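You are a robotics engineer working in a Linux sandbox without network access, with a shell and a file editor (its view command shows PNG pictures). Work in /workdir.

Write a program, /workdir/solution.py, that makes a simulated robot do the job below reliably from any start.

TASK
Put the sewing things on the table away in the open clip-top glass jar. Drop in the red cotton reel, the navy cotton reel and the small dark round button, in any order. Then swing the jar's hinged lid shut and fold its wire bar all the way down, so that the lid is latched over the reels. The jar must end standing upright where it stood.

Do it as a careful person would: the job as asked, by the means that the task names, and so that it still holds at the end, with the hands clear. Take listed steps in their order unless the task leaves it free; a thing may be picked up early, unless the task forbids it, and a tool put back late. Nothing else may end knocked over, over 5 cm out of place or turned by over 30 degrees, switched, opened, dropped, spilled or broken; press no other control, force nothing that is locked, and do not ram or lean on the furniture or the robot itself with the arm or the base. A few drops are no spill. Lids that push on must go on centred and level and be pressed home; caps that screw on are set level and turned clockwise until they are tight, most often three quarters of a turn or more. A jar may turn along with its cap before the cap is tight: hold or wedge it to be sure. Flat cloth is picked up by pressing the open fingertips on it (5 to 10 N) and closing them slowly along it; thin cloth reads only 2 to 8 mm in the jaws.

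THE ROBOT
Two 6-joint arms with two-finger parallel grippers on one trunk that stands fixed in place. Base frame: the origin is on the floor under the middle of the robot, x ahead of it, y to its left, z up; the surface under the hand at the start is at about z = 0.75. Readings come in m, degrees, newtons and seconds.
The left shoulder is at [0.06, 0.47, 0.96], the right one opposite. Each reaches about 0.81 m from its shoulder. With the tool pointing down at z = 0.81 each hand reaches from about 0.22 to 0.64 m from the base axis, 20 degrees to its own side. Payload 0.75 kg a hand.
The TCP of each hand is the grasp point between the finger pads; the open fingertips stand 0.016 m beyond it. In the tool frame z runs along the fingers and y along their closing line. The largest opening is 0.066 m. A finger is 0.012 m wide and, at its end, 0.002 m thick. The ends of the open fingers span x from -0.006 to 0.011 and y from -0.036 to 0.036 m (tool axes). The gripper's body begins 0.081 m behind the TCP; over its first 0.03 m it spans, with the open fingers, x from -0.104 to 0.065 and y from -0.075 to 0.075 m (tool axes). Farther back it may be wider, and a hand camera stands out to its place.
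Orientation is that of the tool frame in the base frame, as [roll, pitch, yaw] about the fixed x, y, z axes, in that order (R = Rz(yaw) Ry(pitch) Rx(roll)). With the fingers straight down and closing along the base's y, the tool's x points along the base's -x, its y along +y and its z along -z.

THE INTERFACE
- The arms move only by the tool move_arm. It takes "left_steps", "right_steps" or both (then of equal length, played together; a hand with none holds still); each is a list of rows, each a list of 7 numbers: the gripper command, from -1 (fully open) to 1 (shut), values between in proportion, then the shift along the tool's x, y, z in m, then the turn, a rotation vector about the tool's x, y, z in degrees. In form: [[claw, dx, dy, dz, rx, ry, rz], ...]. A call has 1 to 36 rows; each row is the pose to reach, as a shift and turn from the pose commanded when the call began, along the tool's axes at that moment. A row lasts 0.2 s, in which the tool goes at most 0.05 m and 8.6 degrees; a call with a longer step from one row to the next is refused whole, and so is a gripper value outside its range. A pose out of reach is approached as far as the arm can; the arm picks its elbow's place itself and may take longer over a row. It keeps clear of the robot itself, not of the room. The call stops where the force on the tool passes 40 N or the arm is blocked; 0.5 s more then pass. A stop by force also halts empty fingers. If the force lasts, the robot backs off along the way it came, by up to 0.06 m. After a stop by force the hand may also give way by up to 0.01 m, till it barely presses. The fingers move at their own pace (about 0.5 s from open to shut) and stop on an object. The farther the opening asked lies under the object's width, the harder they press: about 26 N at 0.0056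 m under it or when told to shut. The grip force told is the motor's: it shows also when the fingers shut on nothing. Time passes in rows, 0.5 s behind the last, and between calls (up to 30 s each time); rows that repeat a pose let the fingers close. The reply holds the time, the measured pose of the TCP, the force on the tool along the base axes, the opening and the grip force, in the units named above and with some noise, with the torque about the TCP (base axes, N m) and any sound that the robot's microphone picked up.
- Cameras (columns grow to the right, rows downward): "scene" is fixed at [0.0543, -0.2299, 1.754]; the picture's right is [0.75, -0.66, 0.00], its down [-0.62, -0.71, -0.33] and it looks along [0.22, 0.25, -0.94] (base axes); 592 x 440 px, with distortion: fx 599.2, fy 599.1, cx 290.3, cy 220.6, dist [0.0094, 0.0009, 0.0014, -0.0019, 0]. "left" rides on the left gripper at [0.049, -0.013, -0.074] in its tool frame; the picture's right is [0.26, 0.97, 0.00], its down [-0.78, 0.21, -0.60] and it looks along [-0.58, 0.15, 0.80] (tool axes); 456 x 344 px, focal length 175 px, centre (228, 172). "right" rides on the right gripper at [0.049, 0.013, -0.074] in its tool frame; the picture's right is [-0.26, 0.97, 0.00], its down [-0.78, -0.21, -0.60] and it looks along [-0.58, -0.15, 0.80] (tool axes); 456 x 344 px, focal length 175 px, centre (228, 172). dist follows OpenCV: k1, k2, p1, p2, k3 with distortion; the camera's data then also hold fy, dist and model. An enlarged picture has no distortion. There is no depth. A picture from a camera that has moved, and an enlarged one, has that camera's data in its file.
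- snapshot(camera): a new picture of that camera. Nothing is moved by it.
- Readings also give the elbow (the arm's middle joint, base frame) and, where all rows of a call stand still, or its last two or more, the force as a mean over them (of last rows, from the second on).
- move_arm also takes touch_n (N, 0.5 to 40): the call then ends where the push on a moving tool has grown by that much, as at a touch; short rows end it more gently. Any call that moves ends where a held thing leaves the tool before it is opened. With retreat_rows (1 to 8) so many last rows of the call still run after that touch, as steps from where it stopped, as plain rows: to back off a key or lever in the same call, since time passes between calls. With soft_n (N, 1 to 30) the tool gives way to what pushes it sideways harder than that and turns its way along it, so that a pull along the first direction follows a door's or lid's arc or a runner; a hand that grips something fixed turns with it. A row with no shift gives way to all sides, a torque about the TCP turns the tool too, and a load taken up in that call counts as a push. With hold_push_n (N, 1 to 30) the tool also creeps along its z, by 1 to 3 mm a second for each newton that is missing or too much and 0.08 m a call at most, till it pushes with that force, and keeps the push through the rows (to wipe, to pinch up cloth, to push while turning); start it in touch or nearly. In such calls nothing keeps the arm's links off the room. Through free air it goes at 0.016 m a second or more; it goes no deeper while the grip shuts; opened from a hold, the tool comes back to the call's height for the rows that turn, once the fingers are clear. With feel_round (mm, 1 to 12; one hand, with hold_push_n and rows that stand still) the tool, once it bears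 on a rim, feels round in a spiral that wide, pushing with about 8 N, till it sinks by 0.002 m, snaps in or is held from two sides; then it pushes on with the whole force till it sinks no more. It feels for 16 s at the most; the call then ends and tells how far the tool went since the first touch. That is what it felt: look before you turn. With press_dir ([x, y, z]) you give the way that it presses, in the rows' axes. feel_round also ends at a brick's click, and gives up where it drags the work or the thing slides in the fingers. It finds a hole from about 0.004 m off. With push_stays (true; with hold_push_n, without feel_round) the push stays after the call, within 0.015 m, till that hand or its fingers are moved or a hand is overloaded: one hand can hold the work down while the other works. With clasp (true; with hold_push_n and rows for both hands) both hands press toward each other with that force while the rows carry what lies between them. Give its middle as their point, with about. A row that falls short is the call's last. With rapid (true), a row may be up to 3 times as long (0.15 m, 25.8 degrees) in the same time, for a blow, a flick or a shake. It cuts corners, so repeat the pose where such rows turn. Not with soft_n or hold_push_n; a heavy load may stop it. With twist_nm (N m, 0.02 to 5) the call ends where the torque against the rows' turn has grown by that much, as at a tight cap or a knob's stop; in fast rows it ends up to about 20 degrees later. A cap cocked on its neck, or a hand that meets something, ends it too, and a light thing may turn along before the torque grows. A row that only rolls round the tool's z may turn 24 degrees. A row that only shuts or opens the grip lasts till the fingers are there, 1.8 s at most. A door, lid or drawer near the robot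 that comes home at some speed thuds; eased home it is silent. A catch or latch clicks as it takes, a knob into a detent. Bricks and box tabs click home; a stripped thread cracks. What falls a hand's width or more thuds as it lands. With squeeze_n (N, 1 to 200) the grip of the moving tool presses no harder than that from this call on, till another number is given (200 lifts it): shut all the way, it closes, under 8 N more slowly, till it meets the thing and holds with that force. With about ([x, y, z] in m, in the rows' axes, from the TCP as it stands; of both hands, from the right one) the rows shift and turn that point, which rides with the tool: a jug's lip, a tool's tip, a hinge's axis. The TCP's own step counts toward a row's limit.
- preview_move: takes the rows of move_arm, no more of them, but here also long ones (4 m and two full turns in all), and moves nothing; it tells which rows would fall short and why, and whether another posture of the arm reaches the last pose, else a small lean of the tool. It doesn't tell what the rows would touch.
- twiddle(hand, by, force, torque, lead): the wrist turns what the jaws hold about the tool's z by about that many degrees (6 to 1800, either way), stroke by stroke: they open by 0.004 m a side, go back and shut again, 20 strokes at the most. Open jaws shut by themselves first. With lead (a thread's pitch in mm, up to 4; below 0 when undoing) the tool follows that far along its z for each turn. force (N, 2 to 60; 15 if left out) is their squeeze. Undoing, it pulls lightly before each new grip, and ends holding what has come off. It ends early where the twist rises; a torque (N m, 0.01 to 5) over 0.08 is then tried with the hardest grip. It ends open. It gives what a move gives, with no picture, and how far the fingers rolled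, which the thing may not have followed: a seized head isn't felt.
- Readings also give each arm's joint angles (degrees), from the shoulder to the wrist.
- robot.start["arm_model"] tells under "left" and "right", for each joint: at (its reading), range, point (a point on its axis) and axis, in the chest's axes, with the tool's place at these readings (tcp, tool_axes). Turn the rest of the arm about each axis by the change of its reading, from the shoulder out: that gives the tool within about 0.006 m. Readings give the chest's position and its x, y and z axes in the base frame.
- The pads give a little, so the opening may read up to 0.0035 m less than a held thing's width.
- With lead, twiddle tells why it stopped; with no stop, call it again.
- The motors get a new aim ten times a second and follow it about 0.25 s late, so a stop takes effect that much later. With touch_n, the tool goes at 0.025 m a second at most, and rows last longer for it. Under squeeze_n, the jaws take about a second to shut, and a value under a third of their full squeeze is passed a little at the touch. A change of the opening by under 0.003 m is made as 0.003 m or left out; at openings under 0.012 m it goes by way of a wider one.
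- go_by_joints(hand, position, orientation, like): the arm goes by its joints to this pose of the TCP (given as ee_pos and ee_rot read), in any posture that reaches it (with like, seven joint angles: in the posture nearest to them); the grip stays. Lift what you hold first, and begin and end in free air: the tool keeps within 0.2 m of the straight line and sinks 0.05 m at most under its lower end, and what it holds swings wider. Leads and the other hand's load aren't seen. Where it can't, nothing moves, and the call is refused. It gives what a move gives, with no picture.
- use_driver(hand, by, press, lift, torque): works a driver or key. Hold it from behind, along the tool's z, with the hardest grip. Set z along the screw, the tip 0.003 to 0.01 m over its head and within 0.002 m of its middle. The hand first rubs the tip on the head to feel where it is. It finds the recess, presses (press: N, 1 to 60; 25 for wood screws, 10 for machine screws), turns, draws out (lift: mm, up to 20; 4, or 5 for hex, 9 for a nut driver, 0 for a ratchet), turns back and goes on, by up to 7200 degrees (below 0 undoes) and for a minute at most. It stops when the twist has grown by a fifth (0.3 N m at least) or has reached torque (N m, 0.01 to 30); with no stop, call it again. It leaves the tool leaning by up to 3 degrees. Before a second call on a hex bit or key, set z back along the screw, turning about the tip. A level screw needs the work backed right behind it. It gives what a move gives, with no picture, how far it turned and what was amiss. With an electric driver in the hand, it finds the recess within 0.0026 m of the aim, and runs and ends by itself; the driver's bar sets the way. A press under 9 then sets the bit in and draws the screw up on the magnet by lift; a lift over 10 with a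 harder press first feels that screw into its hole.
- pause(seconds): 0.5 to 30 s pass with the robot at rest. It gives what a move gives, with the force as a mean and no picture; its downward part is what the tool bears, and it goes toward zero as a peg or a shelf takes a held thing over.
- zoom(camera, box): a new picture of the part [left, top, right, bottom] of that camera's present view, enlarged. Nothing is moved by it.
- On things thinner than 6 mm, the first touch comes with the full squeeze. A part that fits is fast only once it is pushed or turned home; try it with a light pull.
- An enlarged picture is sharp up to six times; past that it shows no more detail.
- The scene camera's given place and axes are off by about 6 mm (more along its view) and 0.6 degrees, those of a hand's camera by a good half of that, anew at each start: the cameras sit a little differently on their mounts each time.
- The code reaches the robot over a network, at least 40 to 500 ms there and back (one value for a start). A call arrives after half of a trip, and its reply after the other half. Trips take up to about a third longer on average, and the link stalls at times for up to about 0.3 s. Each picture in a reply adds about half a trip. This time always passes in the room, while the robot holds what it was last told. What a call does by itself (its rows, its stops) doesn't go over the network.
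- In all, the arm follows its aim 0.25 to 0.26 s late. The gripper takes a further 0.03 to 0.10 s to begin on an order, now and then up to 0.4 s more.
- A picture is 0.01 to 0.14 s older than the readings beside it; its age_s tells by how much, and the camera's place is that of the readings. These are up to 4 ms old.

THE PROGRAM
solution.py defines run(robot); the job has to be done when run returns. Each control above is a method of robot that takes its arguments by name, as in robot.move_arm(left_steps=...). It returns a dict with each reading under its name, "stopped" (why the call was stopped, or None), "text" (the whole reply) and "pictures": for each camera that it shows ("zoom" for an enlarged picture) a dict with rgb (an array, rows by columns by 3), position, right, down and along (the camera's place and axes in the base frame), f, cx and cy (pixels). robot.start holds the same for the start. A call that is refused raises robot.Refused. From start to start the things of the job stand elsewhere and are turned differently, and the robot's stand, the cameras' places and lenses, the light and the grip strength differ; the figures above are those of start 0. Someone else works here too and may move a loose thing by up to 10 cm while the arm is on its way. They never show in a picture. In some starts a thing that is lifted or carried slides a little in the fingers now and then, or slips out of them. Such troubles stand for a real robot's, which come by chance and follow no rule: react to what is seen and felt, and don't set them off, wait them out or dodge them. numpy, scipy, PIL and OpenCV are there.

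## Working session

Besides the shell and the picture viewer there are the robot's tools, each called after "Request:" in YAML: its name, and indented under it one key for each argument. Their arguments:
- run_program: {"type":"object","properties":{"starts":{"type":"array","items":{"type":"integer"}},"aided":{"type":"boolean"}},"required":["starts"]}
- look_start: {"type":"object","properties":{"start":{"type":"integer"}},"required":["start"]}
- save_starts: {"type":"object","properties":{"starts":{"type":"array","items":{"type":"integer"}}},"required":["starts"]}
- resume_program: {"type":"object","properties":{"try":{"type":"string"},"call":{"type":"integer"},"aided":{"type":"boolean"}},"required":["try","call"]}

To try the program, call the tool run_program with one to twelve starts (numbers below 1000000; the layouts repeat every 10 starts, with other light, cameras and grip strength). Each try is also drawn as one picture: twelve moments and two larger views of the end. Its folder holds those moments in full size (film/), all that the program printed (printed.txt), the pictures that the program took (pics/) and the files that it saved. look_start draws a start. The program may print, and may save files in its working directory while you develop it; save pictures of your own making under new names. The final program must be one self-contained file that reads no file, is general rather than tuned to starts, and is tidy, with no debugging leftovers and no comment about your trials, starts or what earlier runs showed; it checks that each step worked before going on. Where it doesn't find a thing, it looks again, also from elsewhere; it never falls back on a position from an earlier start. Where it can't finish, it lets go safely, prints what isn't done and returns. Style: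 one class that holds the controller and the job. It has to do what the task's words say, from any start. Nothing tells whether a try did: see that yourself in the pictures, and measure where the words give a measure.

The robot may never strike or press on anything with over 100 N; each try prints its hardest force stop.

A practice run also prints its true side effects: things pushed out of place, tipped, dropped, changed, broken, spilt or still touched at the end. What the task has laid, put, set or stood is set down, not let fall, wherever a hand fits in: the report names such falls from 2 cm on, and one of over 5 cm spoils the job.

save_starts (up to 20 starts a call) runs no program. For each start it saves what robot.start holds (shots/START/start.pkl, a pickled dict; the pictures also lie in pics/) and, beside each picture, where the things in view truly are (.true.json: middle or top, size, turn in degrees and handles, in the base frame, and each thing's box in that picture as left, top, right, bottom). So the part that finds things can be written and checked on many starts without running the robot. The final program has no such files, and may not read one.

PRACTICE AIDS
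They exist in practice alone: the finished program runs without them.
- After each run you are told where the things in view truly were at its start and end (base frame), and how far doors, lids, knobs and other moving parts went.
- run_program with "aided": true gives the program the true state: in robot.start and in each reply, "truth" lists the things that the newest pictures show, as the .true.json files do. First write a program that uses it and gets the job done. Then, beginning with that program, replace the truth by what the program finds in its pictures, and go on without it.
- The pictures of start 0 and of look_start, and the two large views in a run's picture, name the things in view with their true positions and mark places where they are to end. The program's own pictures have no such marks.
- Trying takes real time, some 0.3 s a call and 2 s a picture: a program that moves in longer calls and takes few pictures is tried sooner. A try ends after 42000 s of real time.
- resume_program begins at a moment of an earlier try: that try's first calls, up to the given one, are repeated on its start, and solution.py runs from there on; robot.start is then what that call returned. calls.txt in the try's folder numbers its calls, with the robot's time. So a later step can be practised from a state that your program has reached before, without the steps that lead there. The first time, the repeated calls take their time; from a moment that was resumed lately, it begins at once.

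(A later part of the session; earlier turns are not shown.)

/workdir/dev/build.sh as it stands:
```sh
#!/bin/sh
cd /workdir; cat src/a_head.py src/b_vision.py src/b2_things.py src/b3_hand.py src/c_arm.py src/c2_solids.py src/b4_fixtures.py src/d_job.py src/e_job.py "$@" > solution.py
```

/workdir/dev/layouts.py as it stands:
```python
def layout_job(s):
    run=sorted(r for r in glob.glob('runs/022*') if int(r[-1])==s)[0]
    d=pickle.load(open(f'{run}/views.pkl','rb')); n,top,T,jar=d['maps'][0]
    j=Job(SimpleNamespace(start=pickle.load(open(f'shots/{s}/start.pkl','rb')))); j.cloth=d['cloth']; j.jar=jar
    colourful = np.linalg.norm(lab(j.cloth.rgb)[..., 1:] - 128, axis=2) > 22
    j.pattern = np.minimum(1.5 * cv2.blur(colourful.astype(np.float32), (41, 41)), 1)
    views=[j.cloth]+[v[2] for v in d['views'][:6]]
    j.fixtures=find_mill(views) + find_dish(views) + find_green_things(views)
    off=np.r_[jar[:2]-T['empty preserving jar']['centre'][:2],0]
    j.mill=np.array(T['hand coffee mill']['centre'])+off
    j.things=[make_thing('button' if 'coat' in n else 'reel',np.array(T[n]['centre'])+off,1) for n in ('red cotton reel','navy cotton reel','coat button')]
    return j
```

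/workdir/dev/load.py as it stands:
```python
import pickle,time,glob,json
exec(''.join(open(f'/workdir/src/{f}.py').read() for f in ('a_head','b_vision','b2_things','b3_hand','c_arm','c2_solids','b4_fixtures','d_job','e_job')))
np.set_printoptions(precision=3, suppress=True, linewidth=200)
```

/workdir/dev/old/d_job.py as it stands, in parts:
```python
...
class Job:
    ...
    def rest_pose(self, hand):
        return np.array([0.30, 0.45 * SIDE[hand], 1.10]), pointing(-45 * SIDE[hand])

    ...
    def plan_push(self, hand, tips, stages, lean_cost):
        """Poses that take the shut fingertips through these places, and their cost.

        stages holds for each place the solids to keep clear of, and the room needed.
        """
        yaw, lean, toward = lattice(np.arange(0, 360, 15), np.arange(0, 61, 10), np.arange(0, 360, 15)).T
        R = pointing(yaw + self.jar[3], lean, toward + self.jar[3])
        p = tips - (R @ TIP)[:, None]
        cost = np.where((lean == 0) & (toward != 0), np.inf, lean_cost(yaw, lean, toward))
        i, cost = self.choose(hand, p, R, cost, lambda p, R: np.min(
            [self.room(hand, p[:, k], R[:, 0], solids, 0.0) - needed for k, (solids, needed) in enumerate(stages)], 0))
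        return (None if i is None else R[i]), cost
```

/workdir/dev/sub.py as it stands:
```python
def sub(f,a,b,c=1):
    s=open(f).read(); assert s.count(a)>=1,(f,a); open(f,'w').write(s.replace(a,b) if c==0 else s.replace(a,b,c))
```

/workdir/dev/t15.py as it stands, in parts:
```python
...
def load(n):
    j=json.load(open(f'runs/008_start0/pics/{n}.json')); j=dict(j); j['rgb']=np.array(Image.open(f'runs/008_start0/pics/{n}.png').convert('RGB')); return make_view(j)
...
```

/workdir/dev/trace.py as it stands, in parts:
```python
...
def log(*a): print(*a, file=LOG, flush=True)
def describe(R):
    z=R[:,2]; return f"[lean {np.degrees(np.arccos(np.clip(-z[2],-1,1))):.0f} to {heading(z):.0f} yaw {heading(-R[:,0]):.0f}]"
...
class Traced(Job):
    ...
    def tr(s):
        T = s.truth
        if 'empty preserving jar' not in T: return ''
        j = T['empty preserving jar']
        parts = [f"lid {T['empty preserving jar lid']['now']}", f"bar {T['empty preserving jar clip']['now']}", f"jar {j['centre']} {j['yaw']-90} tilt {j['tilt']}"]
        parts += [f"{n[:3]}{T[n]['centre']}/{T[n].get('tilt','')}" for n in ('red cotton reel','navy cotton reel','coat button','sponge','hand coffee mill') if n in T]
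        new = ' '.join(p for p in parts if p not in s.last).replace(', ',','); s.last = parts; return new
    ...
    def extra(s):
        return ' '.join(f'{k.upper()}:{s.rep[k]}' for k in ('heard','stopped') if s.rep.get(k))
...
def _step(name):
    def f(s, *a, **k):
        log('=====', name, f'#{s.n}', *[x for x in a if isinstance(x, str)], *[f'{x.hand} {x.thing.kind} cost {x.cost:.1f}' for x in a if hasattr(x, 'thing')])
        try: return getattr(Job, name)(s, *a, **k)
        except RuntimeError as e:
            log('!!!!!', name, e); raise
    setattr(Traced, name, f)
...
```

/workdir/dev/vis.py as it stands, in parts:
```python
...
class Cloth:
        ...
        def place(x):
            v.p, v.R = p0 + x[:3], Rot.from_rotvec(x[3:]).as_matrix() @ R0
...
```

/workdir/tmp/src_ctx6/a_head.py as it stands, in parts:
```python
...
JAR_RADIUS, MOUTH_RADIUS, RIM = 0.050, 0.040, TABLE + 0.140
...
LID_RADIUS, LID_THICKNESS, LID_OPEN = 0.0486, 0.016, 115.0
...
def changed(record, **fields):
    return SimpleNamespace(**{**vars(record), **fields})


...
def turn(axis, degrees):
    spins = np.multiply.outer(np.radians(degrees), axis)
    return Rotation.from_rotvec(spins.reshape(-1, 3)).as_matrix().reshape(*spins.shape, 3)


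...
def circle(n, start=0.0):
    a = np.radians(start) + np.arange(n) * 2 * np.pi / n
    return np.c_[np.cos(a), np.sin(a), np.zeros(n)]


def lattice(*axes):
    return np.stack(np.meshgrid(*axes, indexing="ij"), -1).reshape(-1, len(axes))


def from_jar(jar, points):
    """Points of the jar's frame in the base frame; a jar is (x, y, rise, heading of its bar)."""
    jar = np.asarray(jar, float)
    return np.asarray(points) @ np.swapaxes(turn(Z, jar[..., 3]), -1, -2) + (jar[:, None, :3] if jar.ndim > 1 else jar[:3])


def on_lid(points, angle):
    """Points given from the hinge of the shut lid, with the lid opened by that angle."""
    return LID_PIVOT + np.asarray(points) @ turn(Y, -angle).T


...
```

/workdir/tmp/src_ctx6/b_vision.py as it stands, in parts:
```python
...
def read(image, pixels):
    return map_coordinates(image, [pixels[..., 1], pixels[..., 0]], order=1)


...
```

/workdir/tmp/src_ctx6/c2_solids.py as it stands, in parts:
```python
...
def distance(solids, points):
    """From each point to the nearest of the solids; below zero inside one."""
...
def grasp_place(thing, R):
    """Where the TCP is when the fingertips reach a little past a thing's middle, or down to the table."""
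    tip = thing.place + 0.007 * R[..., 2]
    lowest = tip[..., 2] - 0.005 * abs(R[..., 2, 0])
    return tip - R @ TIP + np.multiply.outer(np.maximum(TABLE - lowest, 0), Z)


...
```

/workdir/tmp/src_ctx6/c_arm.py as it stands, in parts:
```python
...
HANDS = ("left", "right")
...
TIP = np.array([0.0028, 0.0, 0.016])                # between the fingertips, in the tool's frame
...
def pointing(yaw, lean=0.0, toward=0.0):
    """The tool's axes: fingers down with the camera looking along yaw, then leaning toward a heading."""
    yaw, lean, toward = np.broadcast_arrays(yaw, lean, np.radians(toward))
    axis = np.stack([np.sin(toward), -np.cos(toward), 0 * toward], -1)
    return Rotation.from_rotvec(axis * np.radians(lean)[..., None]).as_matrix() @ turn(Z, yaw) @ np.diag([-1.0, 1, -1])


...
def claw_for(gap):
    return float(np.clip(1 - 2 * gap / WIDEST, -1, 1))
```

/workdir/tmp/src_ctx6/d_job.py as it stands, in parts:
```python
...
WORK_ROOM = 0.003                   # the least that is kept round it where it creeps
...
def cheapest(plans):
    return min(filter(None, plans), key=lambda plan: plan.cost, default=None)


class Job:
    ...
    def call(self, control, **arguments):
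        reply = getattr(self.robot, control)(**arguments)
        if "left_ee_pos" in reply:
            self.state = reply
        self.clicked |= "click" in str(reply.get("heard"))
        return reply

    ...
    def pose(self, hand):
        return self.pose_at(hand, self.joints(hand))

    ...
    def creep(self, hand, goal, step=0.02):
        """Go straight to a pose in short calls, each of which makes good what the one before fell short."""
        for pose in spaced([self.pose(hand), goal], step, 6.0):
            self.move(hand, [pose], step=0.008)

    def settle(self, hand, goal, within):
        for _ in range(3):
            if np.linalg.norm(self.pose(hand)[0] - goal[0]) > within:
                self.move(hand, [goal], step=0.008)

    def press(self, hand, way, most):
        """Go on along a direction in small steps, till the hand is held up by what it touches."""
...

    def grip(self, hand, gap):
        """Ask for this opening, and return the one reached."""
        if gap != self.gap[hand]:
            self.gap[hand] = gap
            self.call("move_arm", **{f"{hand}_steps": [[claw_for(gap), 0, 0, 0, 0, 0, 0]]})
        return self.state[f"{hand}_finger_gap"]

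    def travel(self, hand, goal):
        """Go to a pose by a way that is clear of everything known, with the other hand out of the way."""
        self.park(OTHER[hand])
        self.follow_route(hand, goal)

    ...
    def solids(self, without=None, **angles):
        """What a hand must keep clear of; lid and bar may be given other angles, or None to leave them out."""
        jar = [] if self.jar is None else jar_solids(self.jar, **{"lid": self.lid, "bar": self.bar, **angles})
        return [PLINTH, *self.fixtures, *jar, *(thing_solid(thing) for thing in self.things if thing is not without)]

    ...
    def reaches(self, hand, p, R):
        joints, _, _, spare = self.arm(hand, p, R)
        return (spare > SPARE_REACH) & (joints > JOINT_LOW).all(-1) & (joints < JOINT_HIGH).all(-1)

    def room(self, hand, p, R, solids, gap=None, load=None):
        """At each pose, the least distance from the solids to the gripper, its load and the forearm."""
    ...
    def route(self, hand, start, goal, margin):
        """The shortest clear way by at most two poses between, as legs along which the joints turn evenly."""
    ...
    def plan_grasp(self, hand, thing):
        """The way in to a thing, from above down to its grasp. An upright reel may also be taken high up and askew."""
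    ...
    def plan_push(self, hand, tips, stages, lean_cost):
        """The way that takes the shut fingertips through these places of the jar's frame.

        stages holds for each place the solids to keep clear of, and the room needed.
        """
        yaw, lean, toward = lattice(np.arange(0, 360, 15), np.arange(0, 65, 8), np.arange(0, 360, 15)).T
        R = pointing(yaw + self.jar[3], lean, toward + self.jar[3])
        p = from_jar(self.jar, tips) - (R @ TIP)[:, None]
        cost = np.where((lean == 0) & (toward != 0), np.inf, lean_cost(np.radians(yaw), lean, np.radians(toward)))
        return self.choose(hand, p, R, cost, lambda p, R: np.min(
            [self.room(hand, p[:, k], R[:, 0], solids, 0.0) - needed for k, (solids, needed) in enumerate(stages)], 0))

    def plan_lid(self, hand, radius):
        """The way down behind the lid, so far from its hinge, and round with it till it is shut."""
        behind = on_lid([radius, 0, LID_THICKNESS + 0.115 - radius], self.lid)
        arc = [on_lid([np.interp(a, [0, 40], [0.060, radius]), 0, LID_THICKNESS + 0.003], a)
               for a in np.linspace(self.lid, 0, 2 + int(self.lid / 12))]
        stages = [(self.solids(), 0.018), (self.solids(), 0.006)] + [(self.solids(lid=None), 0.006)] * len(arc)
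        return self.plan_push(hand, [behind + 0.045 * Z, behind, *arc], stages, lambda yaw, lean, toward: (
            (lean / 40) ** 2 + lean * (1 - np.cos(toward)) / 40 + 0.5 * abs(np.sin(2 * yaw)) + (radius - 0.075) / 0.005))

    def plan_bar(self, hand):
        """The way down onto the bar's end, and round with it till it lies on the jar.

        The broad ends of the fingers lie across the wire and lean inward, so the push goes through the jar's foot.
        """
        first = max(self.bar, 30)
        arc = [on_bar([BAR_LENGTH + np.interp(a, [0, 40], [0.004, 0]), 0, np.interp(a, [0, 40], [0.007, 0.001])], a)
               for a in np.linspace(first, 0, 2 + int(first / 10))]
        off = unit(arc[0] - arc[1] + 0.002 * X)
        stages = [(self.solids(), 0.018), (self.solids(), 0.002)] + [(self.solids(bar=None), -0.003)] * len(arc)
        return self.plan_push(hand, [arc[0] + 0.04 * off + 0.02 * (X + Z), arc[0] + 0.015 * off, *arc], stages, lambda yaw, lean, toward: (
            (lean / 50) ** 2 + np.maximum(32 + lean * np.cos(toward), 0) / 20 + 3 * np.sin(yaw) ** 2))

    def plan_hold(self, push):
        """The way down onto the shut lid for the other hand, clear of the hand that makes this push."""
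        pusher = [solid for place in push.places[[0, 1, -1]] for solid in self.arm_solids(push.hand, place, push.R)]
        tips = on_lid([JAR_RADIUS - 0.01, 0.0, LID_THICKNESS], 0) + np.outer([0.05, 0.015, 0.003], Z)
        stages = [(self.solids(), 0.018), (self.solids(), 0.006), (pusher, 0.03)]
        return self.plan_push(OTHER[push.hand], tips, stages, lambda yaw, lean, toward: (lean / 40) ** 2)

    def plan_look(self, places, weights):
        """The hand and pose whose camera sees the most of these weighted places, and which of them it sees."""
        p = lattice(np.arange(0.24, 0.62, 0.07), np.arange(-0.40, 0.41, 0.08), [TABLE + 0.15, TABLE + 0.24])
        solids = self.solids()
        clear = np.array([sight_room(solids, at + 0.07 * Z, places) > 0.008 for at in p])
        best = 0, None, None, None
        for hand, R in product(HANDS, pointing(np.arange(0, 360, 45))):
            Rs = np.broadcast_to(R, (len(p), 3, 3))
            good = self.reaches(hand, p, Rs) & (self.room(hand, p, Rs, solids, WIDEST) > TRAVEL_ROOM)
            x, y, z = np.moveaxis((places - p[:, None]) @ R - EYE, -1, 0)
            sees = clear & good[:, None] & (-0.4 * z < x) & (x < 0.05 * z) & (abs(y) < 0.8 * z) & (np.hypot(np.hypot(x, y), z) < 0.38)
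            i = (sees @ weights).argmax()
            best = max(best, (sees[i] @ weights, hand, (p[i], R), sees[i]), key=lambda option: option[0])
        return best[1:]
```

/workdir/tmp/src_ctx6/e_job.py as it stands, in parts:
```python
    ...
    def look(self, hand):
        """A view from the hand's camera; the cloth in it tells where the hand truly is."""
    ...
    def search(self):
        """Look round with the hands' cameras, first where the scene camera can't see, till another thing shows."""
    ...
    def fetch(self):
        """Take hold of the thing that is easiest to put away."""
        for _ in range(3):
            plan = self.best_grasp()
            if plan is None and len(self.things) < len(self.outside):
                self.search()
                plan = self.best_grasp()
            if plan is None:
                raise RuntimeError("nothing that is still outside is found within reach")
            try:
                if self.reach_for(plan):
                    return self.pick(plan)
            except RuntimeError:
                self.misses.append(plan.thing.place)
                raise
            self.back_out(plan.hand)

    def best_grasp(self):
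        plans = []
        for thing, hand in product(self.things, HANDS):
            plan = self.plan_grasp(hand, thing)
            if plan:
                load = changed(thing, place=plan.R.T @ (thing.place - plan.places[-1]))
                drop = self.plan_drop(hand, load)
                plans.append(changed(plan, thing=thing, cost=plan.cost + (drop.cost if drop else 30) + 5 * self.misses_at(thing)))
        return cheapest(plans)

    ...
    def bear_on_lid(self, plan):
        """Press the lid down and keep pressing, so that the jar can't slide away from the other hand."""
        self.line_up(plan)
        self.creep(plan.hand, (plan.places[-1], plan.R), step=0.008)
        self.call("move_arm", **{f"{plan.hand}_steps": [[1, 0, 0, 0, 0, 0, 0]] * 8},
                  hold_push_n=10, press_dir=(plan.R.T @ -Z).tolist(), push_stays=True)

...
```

```bash
cd /workdir && cat > dev/t52.py <<'EOF'
exec(open('dev/load.py').read()); exec(open('dev/layouts.py').read())
cases=[(s,m) for f in (0,1) for s,m,plan in pickle.load(open(f'tmp/moved{f}.pkl','rb')) if plan is None]
for s,m in cases:
    j=layout_job(s); j.things=[]; solids=j.solids()
    print(s,m.place[:2])
    for name,rolls,gap in (('now',[0],.044),('gap36',[0],.036),('roll6',[0,-6,6],.036),('roll10',[0,-10,10],.036),('shut',[0,-20,20,-40,40],0.0)):
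        res=[]
        for hand in HANDS:
            yaw,lean,roll=lattice(np.arange(0,360,7.5),np.arange(-64,65,8),rolls).T
            R=pointing(yaw,lean,yaw)@turn(X,roll); p=grasp_place(m,R)
            ok=j.reaches(hand,p,R); room=j.room(hand,p[ok],R[ok],solids,gap)
            if ok.any():
                i=room.argmax(); res.append((hand[0],round(float(room[i])*1e3,1),yaw[ok][i],lean[ok][i],roll[ok][i]))
        print('   ',name,*[' '.join(map(str,r))+' |' for r in res])
EOF
python dev/t52.py
```

```text
3 [0.204 0.062]
    now l 8.8 180.0 16.0 0.0 | r 8.8 180.0 16.0 0.0 |
    gap36 l 8.8 180.0 16.0 0.0 | r 8.8 180.0 16.0 0.0 |
    roll6 l 9.7 180.0 16.0 -6.0 | r 8.8 180.0 16.0 0.0 |
    roll10 l 8.8 180.0 16.0 0.0 | r 8.8 180.0 16.0 0.0 |
    shut l 15.5 97.5 -16.0 -40.0 | r 8.8 180.0 16.0 0.0 |
3 [0.224 0.013]
    now l 13.5 180.0 0.0 0.0 | r 13.5 180.0 0.0 0.0 |
    gap36 l 13.5 180.0 0.0 0.0 | r 13.5 180.0 0.0 0.0 |
    roll6 l 13.5 180.0 0.0 0.0 | r 13.5 180.0 0.0 0.0 |
    roll10 l 13.9 187.5 8.0 -10.0 | r 13.9 187.5 8.0 -10.0 |
    shut l 17.1 202.5 40.0 -20.0 | r 15.6 157.5 40.0 20.0 |
3 [ 0.333 -0.008]
    now l -0.9 0.0 56.0 0.0 | r -0.2 37.5 56.0 0.0 |
    gap36 l -0.9 0.0 56.0 0.0 | r -0.2 37.5 56.0 0.0 |
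    roll6 l 0.4 225.0 -32.0 -6.0 | r 0.4 225.0 -32.0 -6.0 |
    roll10 l 0.8 232.5 -32.0 -10.0 | r 0.9 232.5 -40.0 -10.0 |
    shut l 11.6 270.0 -24.0 -40.0 | r 12.2 97.5 24.0 40.0 |
4 [0.307 0.018]
    now l -1.6 97.5 -40.0 0.0 | r -4.0 30.0 48.0 0.0 |
    gap36 l 1.2 97.5 -40.0 0.0 | r -4.0 30.0 48.0 0.0 |
    roll6 l 1.9 105.0 -40.0 -6.0 | r -3.3 127.5 -24.0 6.0 |
    roll10 l 2.9 112.5 -40.0 -10.0 | r -3.0 15.0 48.0 -10.0 |
    shut l 14.6 345.0 16.0 40.0 | r 4.5 45.0 16.0 40.0 |
4 [ 0.217 -0.035]
    now l 6.7 180.0 0.0 0.0 | r 7.9 157.5 24.0 0.0 |
    gap36 l 6.7 180.0 0.0 0.0 | r 7.9 157.5 24.0 0.0 |
    roll6 l 11.9 180.0 8.0 6.0 | r 13.0 180.0 8.0 6.0 |
    roll10 l 13.9 180.0 8.0 10.0 | r 15.2 165.0 24.0 10.0 |
    shut l 6.8 157.5 8.0 0.0 | r 19.4 172.5 24.0 20.0 |
4 [ 0.289 -0.024]
    now l -1.2 0.0 32.0 0.0 | r 1.7 75.0 48.0 0.0 |
    gap36 l -1.2 0.0 32.0 0.0 | r 4.7 75.0 48.0 0.0 |
    roll6 l 0.6 0.0 24.0 -6.0 | r 4.8 67.5 48.0 -6.0 |
    roll10 l 3.6 322.5 24.0 -10.0 | r 4.7 75.0 48.0 0.0 |
    shut l 4.4 330.0 16.0 -20.0 | r 8.4 82.5 48.0 0.0 |
4 [0.304 0.005]
    now l -4.0 112.5 -24.0 0.0 | r -4.2 135.0 -24.0 0.0 |
    gap36 l -3.5 112.5 -24.0 0.0 | r -4.2 135.0 -24.0 0.0 |
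    roll6 l -3.5 105.0 -40.0 -6.0 | r -3.8 15.0 40.0 -6.0 |
    roll10 l -2.7 112.5 -24.0 10.0 | r -2.4 105.0 -24.0 10.0 |
    shut l 11.7 352.5 24.0 40.0 | r 8.3 37.5 16.0 40.0 |
6 [0.226 0.109]
    now l -4.4 37.5 -32.0 0.0 | r 2.7 300.0 -40.0 0.0 |
    gap36 l -4.4 37.5 -32.0 0.0 | r 2.7 300.0 -40.0 0.0 |
    roll6 l 0.9 180.0 -8.0 6.0 | r 5.7 135.0 48.0 6.0 |
    roll10 l 0.0 180.0 -8.0 10.0 | r 6.9 292.5 -40.0 10.0 |
    shut l -0.2 180.0 0.0 20.0 | r 11.6 240.0 -24.0 40.0 |
```

```bash
cd /workdir && ls runs | wc -l; ls runs | tr '\n' ' '; ls runs/022_start57; cat runs/022_start57/printed.txt; sed -n 1,60p runs/022_start57/log.txt | cut -c1-220
```

```text
73
002_start0 003_start2 004_start2 005_start2 006_start2 007_start0 007_start1 007_start2 007_start3 007_start4 007_start5 007_start6 007_start7 007_start8 007_start9 008_start0 009_start0 010_start0 010_start1 010_start2 010_start9 011_start2 011_start6 012_start6 013_start2 013_start3 013_start6 014_start20 014_start21 014_start24 014_start25 014_start27 014_start28 014_start29 015_start33 015_start37 016_start30 016_start31 016_start32 016_start34 016_start35 017_start34 018_start34 019_start41 019_start42 019_start43 019_start44 019_start46 019_start47 019_start48 019_start49 020_start34 020_start50 020_start51 021_start52 021_start53 021_start55 021_start56 022_start57 022_start58 022_start59 022_start60 022_start61 022_start62 022_start63 022_start64 022_start65 022_start66 023_start67 023_start68 023_start69 023_start70 023_start71 calls.txt
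film
film.png
log.txt
pics
printed.txt
solution.py
views.pkl
Setback: the jar isn't where it was seen.
   mount [-1.3  1.7  3.2] 0.64
   mount [-2.9 -3.6  1.4] 0.74
===== survey #0
#1 t2 mv l1 [0.3  0.45 1.1 ] err [-0.2 -1.5  0.5] 0.7 F 14 gap 0.066 lid 115.0 bar 110.0 jar [0.415,0.153,0.82] -244.0 tilt 0 red[0.31,0.339,0.767]/0 nav[0.355,-0.216,0.767]/0 coa[0.275,0.137,0.752]/0 spo[0.43,0.35,0.766
   mount [-1.5  1.8  4. ] 0.76
#3 t4 mv r1 [ 0.3  -0.45  1.1 ] err [-0.3 -0.5  1.4] 0.5 F 14 gap 0.066  
   mount [-2.9 -3.6  1.4] 0.76
   fit_jar [  0.406    0.1645  -0.0178 109.5311] d [  2.2   4.8 -27.9  -6.8] support 0.35
   fit_jar [  0.4068   0.1652  -0.0001 115.8281] d [  3.    5.5 -10.3  -0.5] support 0.51
   JAR (array([  0.4068,   0.1652,  -0.0001, 115.8281]), 115.0, np.float64(110.0))
TRAVEL left [0.44 0.2  1.13] [lean 0 to 0 yaw -30]
#15 t11 mv l18 [0.44 0.2  1.13] err [-0.7  0.1 -0.2] 0.4 F 29 gap 0.066  
   mount [-1.4  1.8  4.1] 0.77
#16 LOOK left  change [-9.9  9.3  1.6] 1.4 errors [-0.3 -0.5  0.1  1.4  0.3  0.9 -9.1  6.4 -2. ] matches [266, 267, 180] 
TRAVEL left [0.47 0.2  1.13] [lean 14 to -30 yaw -30]
#17 t15 mv l5 [0.47 0.2  1.13] err [ 0.1  0.3 -1.9] 0.4 F 32 gap 0.066  
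   mount [-1.5  1.8  4.1] 0.77
#18 LOOK left  change [-0.3  0.5  0.6] 0.1 errors [-0.2 -0.5  0.   1.5  0.4  1.  -9.5  6.1 -1.8] matches [305, 227, 164] 
TRAVEL left [0.5  0.2  1.13] [lean 28 to -30 yaw -30]
#19 t19 mv l6 [0.5  0.2  1.13] err [-0.3  1.8 -0.8] 0.1 F 26 gap 0.066  
   mount [-1.6  1.7  4.6] 0.72
#20 LOOK left  change [-1.1  0.5  1.3] 0.1 errors [ -0.1  -0.6   0.1   1.5   0.4   1.2 -10.7   5.3  -1.2] matches [316, 215, 192] 
TRAVEL left [0.3  0.45 1.1 ] [lean 0 to 0 yaw -45]
#21 t24 mv l11 [0.3  0.45 1.1 ] err [-1.9  0.1  4.7] 1.5 F 12 gap 0.066  
TRAVEL right [ 0.44 -0.2   1.13] [lean 0 to 0 yaw 30]
#23 t28 mv r18 [ 0.44 -0.2   1.13] err [-0.1  0.9 -1.2] 0.3 F 35 gap 0.066  
   mount [-3.1 -3.4  2.2] 0.74
#24 LOOK right  change [-10.3  12.6   1.1] 6.2 errors [-0.5 -0.2  0.   6.6 -1.5  2.1 -4.5 -3.3 -1.4] matches [358, 343, 271] 
TRAVEL right [ 0.47 -0.2   1.13] [lean 14 to 30 yaw 30]
#25 t32 mv r5 [ 0.47 -0.2   1.13] err [-1.8  0.8 -1.6] 0.3 F 33 gap 0.066  
   mount [-3.  -3.2  1.8] 0.66
#26 LOOK right  change [ 0.1 -0.7 -0.8] 0.3 errors [-0.6 -0.1  0.1  6.5 -1.5  1.8 -4.8 -2.9 -1.1] matches [417, 278, 235] 
TRAVEL right [ 0.5  -0.2   1.13] [lean 28 to 30 yaw 30]
#27 t36 mv r6 [ 0.5  -0.2   1.13] err [ 0.8 -0.4  3.3] 0.4 F 28 gap 0.066  
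   mount [-3.1 -3.3  2.2] 0.65
#28 LOOK right  change [-0.  -1.1  0.9] 0.3 errors [-0.8 -0.2  0.1  6.4 -1.4  1.6 -6.  -1.7 -0.8] matches [301, 235, 184] 
===== review #28
TRAVEL right [ 0.3  -0.45  1.1 ] [lean 0 to 0 yaw 45]
#29 t46 mv r11 [ 0.3  -0.45  1.1 ] err [-2.2  2.2  2.5] 1.3 F 14 gap 0.066  
   fit_jar [  0.4004   0.1568   0.     109.2333] d [-6.4 -8.4  0.  -6.6] support 0.32
   fit_jar [  0.4067   0.1652   0.     115.7857] d [-0.  0.  0. -0.] support 0.51
   JAR (array([  0.4067,   0.1652,   0.    , 115.7857]), 115.0, np.float64(110.0))
SEEN [('reel', array([ 0.3486, -0.2041]), 0.73), ('reel', array([0.2982, 0.3511]), 0.66), ('button', array([0.2653, 0.1481]), 0.64)] 8 ['reel', 'reel', 'button'] 
===== reach_for #34 left button cost 3.0
TRAVEL left [0.2675 0.1464 0.846 ] [lean 0 to 0 yaw -38]
#35 t54 mv l15 [0.2675 0.1464 0.886 ] err [ 1.7  3.5 -4.1] 1.2 F 5 gap 0.066  
#36 t55 mv l2 [0.2675 0.1464 0.846 ] err [-0.8 -1.3  1.1] 0.2 F 6 gap 0.066  
#37 LOOK left  change [-3.1  1.2 -0.9] 0.5 errors [ -0.1  -0.6   0.7   1.1  -0.7   1.5 -12.6   6.6   1.1] matches [438, 304, 357] 
   spot button (array([0.2646, 0.1494, 0.7525]), array([-0.7,  1.3,  0. ]), 0.8)
#38 grip left 0.044 -> 0.044 0.0  
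#39 t59 mv l1 [0.2668 0.1477 0.846 ] err [-0.1 -0.4 -0.7] 0.6 F 14 gap 0.044  
#40 t60 mv l1 [0.2668 0.1475 0.8337] err [ 0.9  0.3 -1.6] 0.5 F 5 gap 0.044  
#41 t60 mv l1 [0.2668 0.1477 0.822 ] err [ 0.2 -0.9  1.3] 0.2 F 7 gap 0.044  
#42 LOOK left  change [-0.2  0.3 -0.4] 0.1 errors [ -0.1  -0.5   0.8   1.2  -0.9   1.4 -13.    7.    1.1] matches [210, 363, 347] 
   spot button (array([0.2649, 0.1497, 0.7525]), array([0.3, 0.3, 0. ]), 0.8)
#43 t63 mv l1 [0.2671 0.148  0.818 ] err [-0.5 -0.6 -0.4] 0.2 F 7 gap 0.044  
#44 t64 mv l1 [0.2668 0.1477 0.7998] err [-1.1  1.1  0.1] 0.1 F 6 gap 0.044  
#45 t65 mv l1 [0.2671 0.148  0.782 ] err [-0.7  0.7  1.5] 0.1 F 5 gap 0.044  
#46 LOOK left  change [ 0.   0.1 -0.7] 0.1 errors [ -0.2  -0.4   0.7   1.3  -0.9   1.3 -13.1   7.2   0.9] matches [67, 242, 299] 
   spot button (array([0.2648, 0.1492, 0.7525]), array([-0.1, -0.5,  0. ]), 0.72)
```

```bash
cd /workdir && cat > dev/t53.py <<'EOF'
import re,glob,math
for d in sorted(glob.glob('runs/0[12]*/log.txt')):
    L=open(d).read().split('\n'); pos={}; jar=None; picked=False; out={}
    for l in L:
        m=re.search(r'jar \[([^\]]*)\]',l)
        if m and jar is None:
            try: jar=[float(x) for x in m[1].split(',')]
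            except: pass
        if l.startswith('===== pick'): picked=True
        if l.startswith('===== review'): picked=False
        for k in ('red','nav','coa','spo','han'):
            m=re.search(k+r'\[([^\]]*)\]',l)
            if m:
                p=[float(x) for x in m[1].split(',')]
                if k in pos and not picked and abs(p[2]-pos[k][2])<.003 and math.dist(p,pos[k])>.008 and math.dist(p[:2],jar[:2])>.045:
                    out.setdefault(k,[pos[k],p])[1]=p
                pos[k]=p
    for k,(a,b) in out.items(): print(d[5:-8],k,a[:2],'->',b[:2],f'moved {math.dist(a,b):.3f} from jar {math.dist(a[:2],jar[:2]):.3f}->{math.dist(b[:2],jar[:2]):.3f}')
EOF
python dev/t53.py
```

```text
013_start6 nav [0.282, -0.068] -> [0.264, -0.059] moved 0.020 from jar 0.244->0.239
020_start51 red [0.452, 0.136] -> [0.479, 0.19] moved 0.060 from jar 0.162->0.222
022_start59 nav [0.503, -0.084] -> [0.575, -0.083] moved 0.072 from jar 0.125->0.186
022_start60 red [0.404, 0.036] -> [0.401, -0.047] moved 0.083 from jar 0.140->0.126
022_start61 red [0.451, 0.134] -> [0.491, 0.165] moved 0.051 from jar 0.160->0.209
023_start67 coa [0.275, 0.137] -> [0.264, 0.074] moved 0.064 from jar 0.141->0.170
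023_start69 coa [0.41, -0.119] -> [0.445, -0.164] moved 0.057 from jar 0.115->0.164
023_start71 coa [0.277, -0.154] -> [0.289, -0.071] moved 0.084 from jar 0.177->0.103
```

```bash
cd /workdir && cat dev/sub.py && cat > dev/p70.py <<'EOF'
exec(open('dev/sub.py').read())
D,E='src/d_job.py','src/e_job.py'
sub(D,'''        """The way that takes the shut fingertips through these places of the jar's frame.

        stages holds for each place the solids to keep clear of, and the room needed.
        """''','''        """The way that takes the shut fingertips through these places.

        stages holds for each place the solids to keep clear of, and the room needed.
        lean_cost rates the tool's yaw, its lean and the heading of that, in the jar's frame.
        """''')
sub(D,"p = from_jar(self.jar, tips) - (R @ TIP)[:, None]","p = tips - (R @ TIP)[:, None]")
sub(D,'''        return self.plan_push(hand, [behind + 0.045 * Z, behind, *arc], stages, lambda yaw, lean, toward: (''',
'''        tips = from_jar(self.jar, [behind + 0.045 * Z, behind, *arc])
        return self.plan_push(hand, tips, stages, lambda yaw, lean, toward: (''')
sub(D,'''        return self.plan_push(hand, [arc[0] + 0.04 * off + 0.02 * (X + Z), arc[0] + 0.015 * off, *arc], stages, lambda yaw, lean, toward: (''',
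'''        tips = from_jar(self.jar, [arc[0] + 0.04 * off + 0.02 * (X + Z), arc[0] + 0.015 * off, *arc])
        return self.plan_push(hand, tips, stages, lambda yaw, lean, toward: (''')
sub(D,'''        tips = on_lid([JAR_RADIUS - 0.01, 0.0, LID_THICKNESS], 0) + np.outer([0.05, 0.015, 0.003], Z)''',
'''        tips = from_jar(self.jar, on_lid([JAR_RADIUS - 0.01, 0, LID_THICKNESS], 0) + np.outer([0.05, 0.015, 0.003], Z))''')
sub(D,'''    def plan_look(self''','''    def plan_drag(self, thing):
        """The way in over a flat thing and down onto it, from a free place nearby at which it could be gripped."""
        solids = self.solids()
        shifts = np.vstack([length * circle(12) for length in (0.04, 0.08)])
        along, up = np.array([[1, 1, 0.5, 0, 0, 0.5, 1], [0.05, 0.015, 0.015, 0.012, 0.003, 0.003, 0.003]])
        free = distance(solids, thing.place + shifts[:, None] * np.linspace(0.25, 1, 4)[:, None])
        stages = [(solids, 0.015)] + [(solids, WORK_ROOM)] * (len(along) - 1)
        for i in np.argsort(-free.mean(1)):
            moved = changed(thing, place=thing.place + shifts[i])
            if free[i].min() > thing.radius and any(self.plan_grasp(hand, moved) for hand in HANDS):
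                tips = thing.place + np.outer(along, shifts[i]) + np.outer(up, Z)
                plan = cheapest(self.plan_push(hand, tips, stages, lambda yaw, lean, toward: (lean / 40) ** 2) for hand in HANDS)
                if plan:
                    return plan
        return None

    def plan_look(self''')
sub(E,'''                raise RuntimeError("nothing that is still outside is found within reach")
''','''                return self.drag_out()
''')
sub(E,'''    def best_grasp(self):''','''    def drag_out(self):
        """Where no hand fits round the button, slide it to a freer place under the shut fingertips."""
        button = next((thing for thing in self.things if thing.kind == "button"), None)
        self.things = [thing for thing in self.things if thing is not button]
        plan = button and self.plan_drag(button)
        if plan is None:
            raise RuntimeError("nothing that is still outside is found within reach")
        hand, R = plan.hand, plan.R
        self.grip(hand, 0.0)
        self.travel(hand, (plan.places[0], R))
        for place in plan.places[1:4]:
            self.look(hand)
            self.creep(hand, (place, R))
        self.settle(hand, (plan.places[3], R), 0.002)
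        self.press(hand, -Z, 0.024)
        self.bear_down(hand, 3, np.linspace(0, plan.places[-1] - plan.places[4], 17)[1:])
        self.creep(hand, (plan.places[0], R))

    def best_grasp(self):''')
sub(D,'''    def grip(self, hand, gap):''','''    def bear_down(self, hand, force, shifts, **options):
        """Keep pressing downward with this force while the hand goes through these shifts."""
        R = self.pose(hand)[1]
        rows = [[claw_for(self.gap[hand]), *(shift @ R).tolist(), 0, 0, 0] for shift in shifts]
        self.call("move_arm", **{f"{hand}_steps": rows}, hold_push_n=force, press_dir=(-Z @ R).tolist(), **options)

    def grip(self, hand, gap):''')
sub(E,'''        self.call("move_arm", **{f"{plan.hand}_steps": [[1, 0, 0, 0, 0, 0, 0]] * 8},
                  hold_push_n=10, press_dir=(plan.R.T @ -Z).tolist(), push_stays=True)''','''        self.bear_down(plan.hand, 10, np.zeros((8, 3)), push_stays=True)''')
EOF
python dev/p70.py && cat > dev/t54.py <<'EOF'
exec(open('dev/load.py').read()); exec(open('dev/layouts.py').read())
cases=[(s,m) for f in (0,1) for s,m,plan in pickle.load(open(f'tmp/moved{f}.pkl','rb')) if plan is None]
for s,m in cases:
    j=layout_job(s); j.things=[]; t=time.time(); plan=j.plan_drag(m)
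    print(s,m.place[:2],plan and (plan.hand,round(plan.cost,1),plan.places[-1]-plan.places[4],plan.R[:,2],bool(j.route(plan.hand,rest_pose(plan.hand),(plan.places[0],plan.R),.01))),round(time.time()-t,1))
EOF
python dev/t54.py
```

```text
def sub(f,a,b,c=1):
    s=open(f).read(); assert s.count(a)>=1,(f,a); open(f,'w').write(s.replace(a,b) if c==0 else s.replace(a,b,c))
3 [0.204 0.062] ('left', np.float64(2.1), array([0.069, 0.04 , 0.   ]), array([-0.448, -0.461, -0.766]), True) 10.2
3 [0.224 0.013] ('left', np.float64(2.4), array([0.04 , 0.069, 0.   ]), array([-0.314, -0.561, -0.766]), True) 17.3
3 [ 0.333 -0.008] ('right', np.float64(4.2), array([-0.069, -0.04 ,  0.   ]), array([-0.01 ,  0.743, -0.669]), True) 6.2
4 [0.307 0.018] ('left', np.float64(3.8), array([-0.04 ,  0.069,  0.   ]), array([-0.082, -0.739, -0.669]), True) 5.0
4 [ 0.217 -0.035] ('right', np.float64(1.9), array([ 0.04 , -0.069,  0.   ]), array([-0.087,  0.109, -0.99 ]), True) 4.1
4 [ 0.289 -0.024] ('right', np.float64(5.8), array([-0.04 , -0.069,  0.   ]), array([-0.112,  0.735, -0.669]), True) 5.4
4 [0.304 0.005] ('left', np.float64(4.0), array([0.  , 0.08, 0.  ]), array([ 0.112, -0.735, -0.669]), True) 17.3
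6 [0.226 0.109] ('right', np.float64(2.9), array([ 0.04 , -0.069,  0.   ]), array([-0.411,  0.494, -0.766]), True) 5.0
```

```bash
cd /workdir && cat > dev/e10.py <<'EOF'

class Experiment(Traced):
    """first slides the button into a tight spot"""
    done = False
    def fetch(s):
        if s.done: return super().fetch()
        if not any(t.kind == 'button' for t in s.things): s.search()
        b = next(t for t in s.things if t.kind == 'button'); s.things = [t for t in s.things if t is not b]
        rng = np.random.default_rng(int(abs(s.state['time_s']) * 1000)); solids = s.solids(); s.done = True
        for _ in range(400):
            d = rng.uniform(.03, .11) * circle(1, rng.uniform(0, 360))[0]; m = changed(b, place=b.place + d)
            free = distance(solids, b.place + d * np.linspace(0, 1, 9)[:, None])
            if free.min() < .019 or free[-1] > .05 or any(s.plan_grasp(h, m) for h in HANDS): continue
            along, up = np.array([[0, 0, 0, .5, 1, 1, .5, 0], [.05, .015, .003, .003, .003, .012, .015, .05]])
            tips = b.place + np.outer(along, d) + np.outer(up, Z)
            plan = cheapest(s.plan_push(h, tips, [(solids, .015)] + [(solids, .004)] * 7, lambda y, l, t: (l / 40) ** 2) for h in HANDS)
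            if plan: break
        else: log('NO TIGHT SPOT'); return
        h, R = plan.hand, plan.R; log('TIGHT', b.place, m.place, h, describe(R))
        s.grip(h, 0.0); s.travel(h, (plan.places[0], R)); s.look(h); s.creep(h, (plan.places[1], R)); s.look(h); s.settle(h, (plan.places[1], R), .002)
        s.press(h, -Z, .026); s.bear_down(h, 3, np.linspace(0, d, 17)[1:])
        for p in plan.places[5:]: s.creep(h, (p, R))
    def bear_down(s, hand, force, shifts, **o):
        p = s.pose(hand)[0]; super().bear_down(hand, force, shifts, **o)
        log('BEAR', shifts[-1], 'went', s.pose(hand)[0] - p, s.tr(), s.extra(), s.rep['text'][-300:].replace('\n', ' '))
_step('drag_out')
EOF
dev/build.sh dev/trace.py dev/e10.py
```

```text
(no output)
```

Request:
run_program:
  starts: [73,74,76]
  aided: true

```text
start 73: the program ran to its end; ended at 428 s after 270 calls; force stops 0; side effects: none; picture: runs/024_start73/film.png
truly, at the start (base frame, m): red cotton reel middle [0.488, 0.147, 0.767], turned -35.0 degrees; empty preserving jar middle [0.41, -0.008, 0.82], turned 76.0 degrees; navy cotton reel middle [0.586, -0.204, 0.767], turned -148.0 degrees; coat button middle [0.272, -0.028, 0.752], turned 87.0 degrees; empty preserving jar lid middle [0.334, 0.011, 0.932], turned to 115.0 degrees (shut 0.0, open 115.0); empty preserving jar clip middle [0.479, -0.025, 0.888], turned to 110.0 degrees (shut 0.0, open 110.0)
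truly, at the end (base frame, m): empty preserving jar middle [0.41, -0.009, 0.82], turned 77.0 degrees; navy cotton reel middle [0.406, 0.002, 0.772], turned -57.0 degrees; empty preserving jar lid middle [0.41, -0.009, 0.899], turned to -0.0 degrees (shut 0.0, open 115.0); empty preserving jar clip middle [0.462, -0.021, 0.858], turned to 0.2 degrees (shut 0.0, open 110.0); sponge middle [0.53, 0.3, 0.766]
truly, parts that move: empty preserving jar lid turns from 0 (shut) to 115 (open) degrees: 115 at the start, -0 to 115 on the way, -0 at the end; empty preserving jar clip turns from 0 (shut) to 110 (open) degrees: 110 at the start, 0.2 to 110 on the way, 0.2 at the end; coffee mill crank turns from 0 (shut) to 360 (open) degrees: -0 at the start, -0 to -0 on the way, -0 at the end

start 74: the program ran to its end; ended at 294 s after 167 calls; force stops 0; side effects: none; picture: runs/024_start74/film.png
truly, at the start (base frame, m): red cotton reel middle [0.213, 0.151, 0.767], turned 43.0 degrees; empty preserving jar middle [0.374, -0.011, 0.82], turned 54.0 degrees; navy cotton reel middle [0.409, -0.224, 0.767], turned 48.0 degrees; coat button middle [0.242, 0.067, 0.752], turned 150.0 degrees; empty preserving jar lid middle [0.31, 0.035, 0.932], turned to 115.0 degrees (shut 0.0, open 115.0); empty preserving jar clip middle [0.431, -0.052, 0.888], turned to 110.0 degrees (shut 0.0, open 110.0); coffee mill crank middle [0.6, 0.157, 0.944], turned to -0.0 degrees (shut 0.0, open 360.0); sponge middle [0.43, 0.3, 0.766]; hand coffee mill middle [0.6, 0.1, 0.833], turned 0.0 degrees; coffee mill drawer middle [0.6, 0.075, 0.792], turned 0.0 degrees
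truly, at the end (base frame, m): red cotton reel middle [0.213, 0.151, 0.767], turned 43.0 degrees; empty preserving jar middle [0.374, -0.011, 0.82], turned 54.0 degrees; navy cotton reel middle [0.382, -0.006, 0.772], turned 85.0 degrees; coat button middle [0.363, 0.014, 0.757], turned -110.0 degrees; empty preserving jar lid middle [0.31, 0.035, 0.932], turned to 115.0 degrees (shut 0.0, open 115.0); empty preserving jar clip middle [0.431, -0.052, 0.888], turned to 110.0 degrees (shut 0.0, open 110.0); sponge middle [0.43, 0.3, 0.766]; coffee mill crank middle [0.6, 0.157, 0.944], turned to -0.0 degrees (shut 0.0, open 360.0); walnut middle [0.578, 0.312, 0.769], turned -120.0 degrees
truly, parts that move: empty preserving jar lid turns from 0 (shut) to 115 (open) degrees: 115 at the start, 115 to 115 on the way, 115 at the end; empty preserving jar clip turns from 0 (shut) to 110 (open) degrees: 110 at the start, 110 to 110 on the way, 110 at the end; coffee mill crank turns from 0 (shut) to 360 (open) degrees: -0 at the start, -0 to -0 on the way, -0 at the end; nutcracker lever turns from 0 (shut) to 85 (open) degrees: 85 at the start, 85 to 85 on the way, 85 at the end
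Setback: nothing that is still outside is found within reach.
Setback: nothing that is still outside is found within reach.
Setback: nothing that is still outside is found within reach.
Setback: nothing that is still outside is found within reach.
Setback: nothing that is still outside is found within reach.
Not done: put the reel into the jar; shut the lid; fold the wire bar home.

start 76: the program ran to its end; ended at 517 s after 300 calls; force stops 0; side effects: none; picture: runs/024_start76/film.png
truly, at the start (base frame, m): red cotton reel middle [0.308, 0.298, 0.767], turned 30.0 degrees; empty preserving jar middle [0.315, 0.174, 0.82], turned 144.0 degrees; navy cotton reel middle [0.314, -0.084, 0.767], turned -171.0 degrees; coat button middle [0.308, 0.051, 0.752], turned 39.0 degrees; empty preserving jar lid middle [0.269, 0.11, 0.932], turned to 115.0 degrees (shut 0.0, open 115.0); empty preserving jar clip middle [0.356, 0.232, 0.888], turned to 110.0 degrees (shut 0.0, open 110.0); coffee mill crank middle [0.6, 0.207, 0.944], turned to -0.0 degrees (shut 0.0, open 360.0); sponge middle [0.43, 0.35, 0.766]
truly, at the end (base frame, m): red cotton reel middle [0.318, 0.151, 0.769], turned 34.0 degrees; empty preserving jar middle [0.315, 0.173, 0.82], turned 145.0 degrees; navy cotton reel middle [0.329, 0.19, 0.769], turned -2.0 degrees; coat button middle [0.314, 0.166, 0.785], turned 84.0 degrees; empty preserving jar lid middle [0.315, 0.173, 0.899], turned to -0.0 degrees (shut 0.0, open 115.0); empty preserving jar clip middle [0.346, 0.217, 0.858], turned to -0.0 degrees (shut 0.0, open 110.0); sponge middle [0.43, 0.35, 0.766]; walnut middle [0.578, 0.362, 0.769], turned -120.0 degrees
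truly, parts that move: empty preserving jar lid turns from 0 (shut) to 115 (open) degrees: 115 at the start, -0 to 115 on the way, -0 at the end; empty preserving jar clip turns from 0 (shut) to 110 (open) degrees: 110 at the start, -0 to 110 on the way, -0 at the end; coffee mill crank turns from 0 (shut) to 360 (open) degrees: -0 at the start, -0 to -0 on the way, -0 at the end; nutcracker lever turns from 0 (shut) to 85 (open) degrees: 85 at the start, 85 to 85 on the way, 85 at the end
Setback: the reel isn't where it was seen.
```

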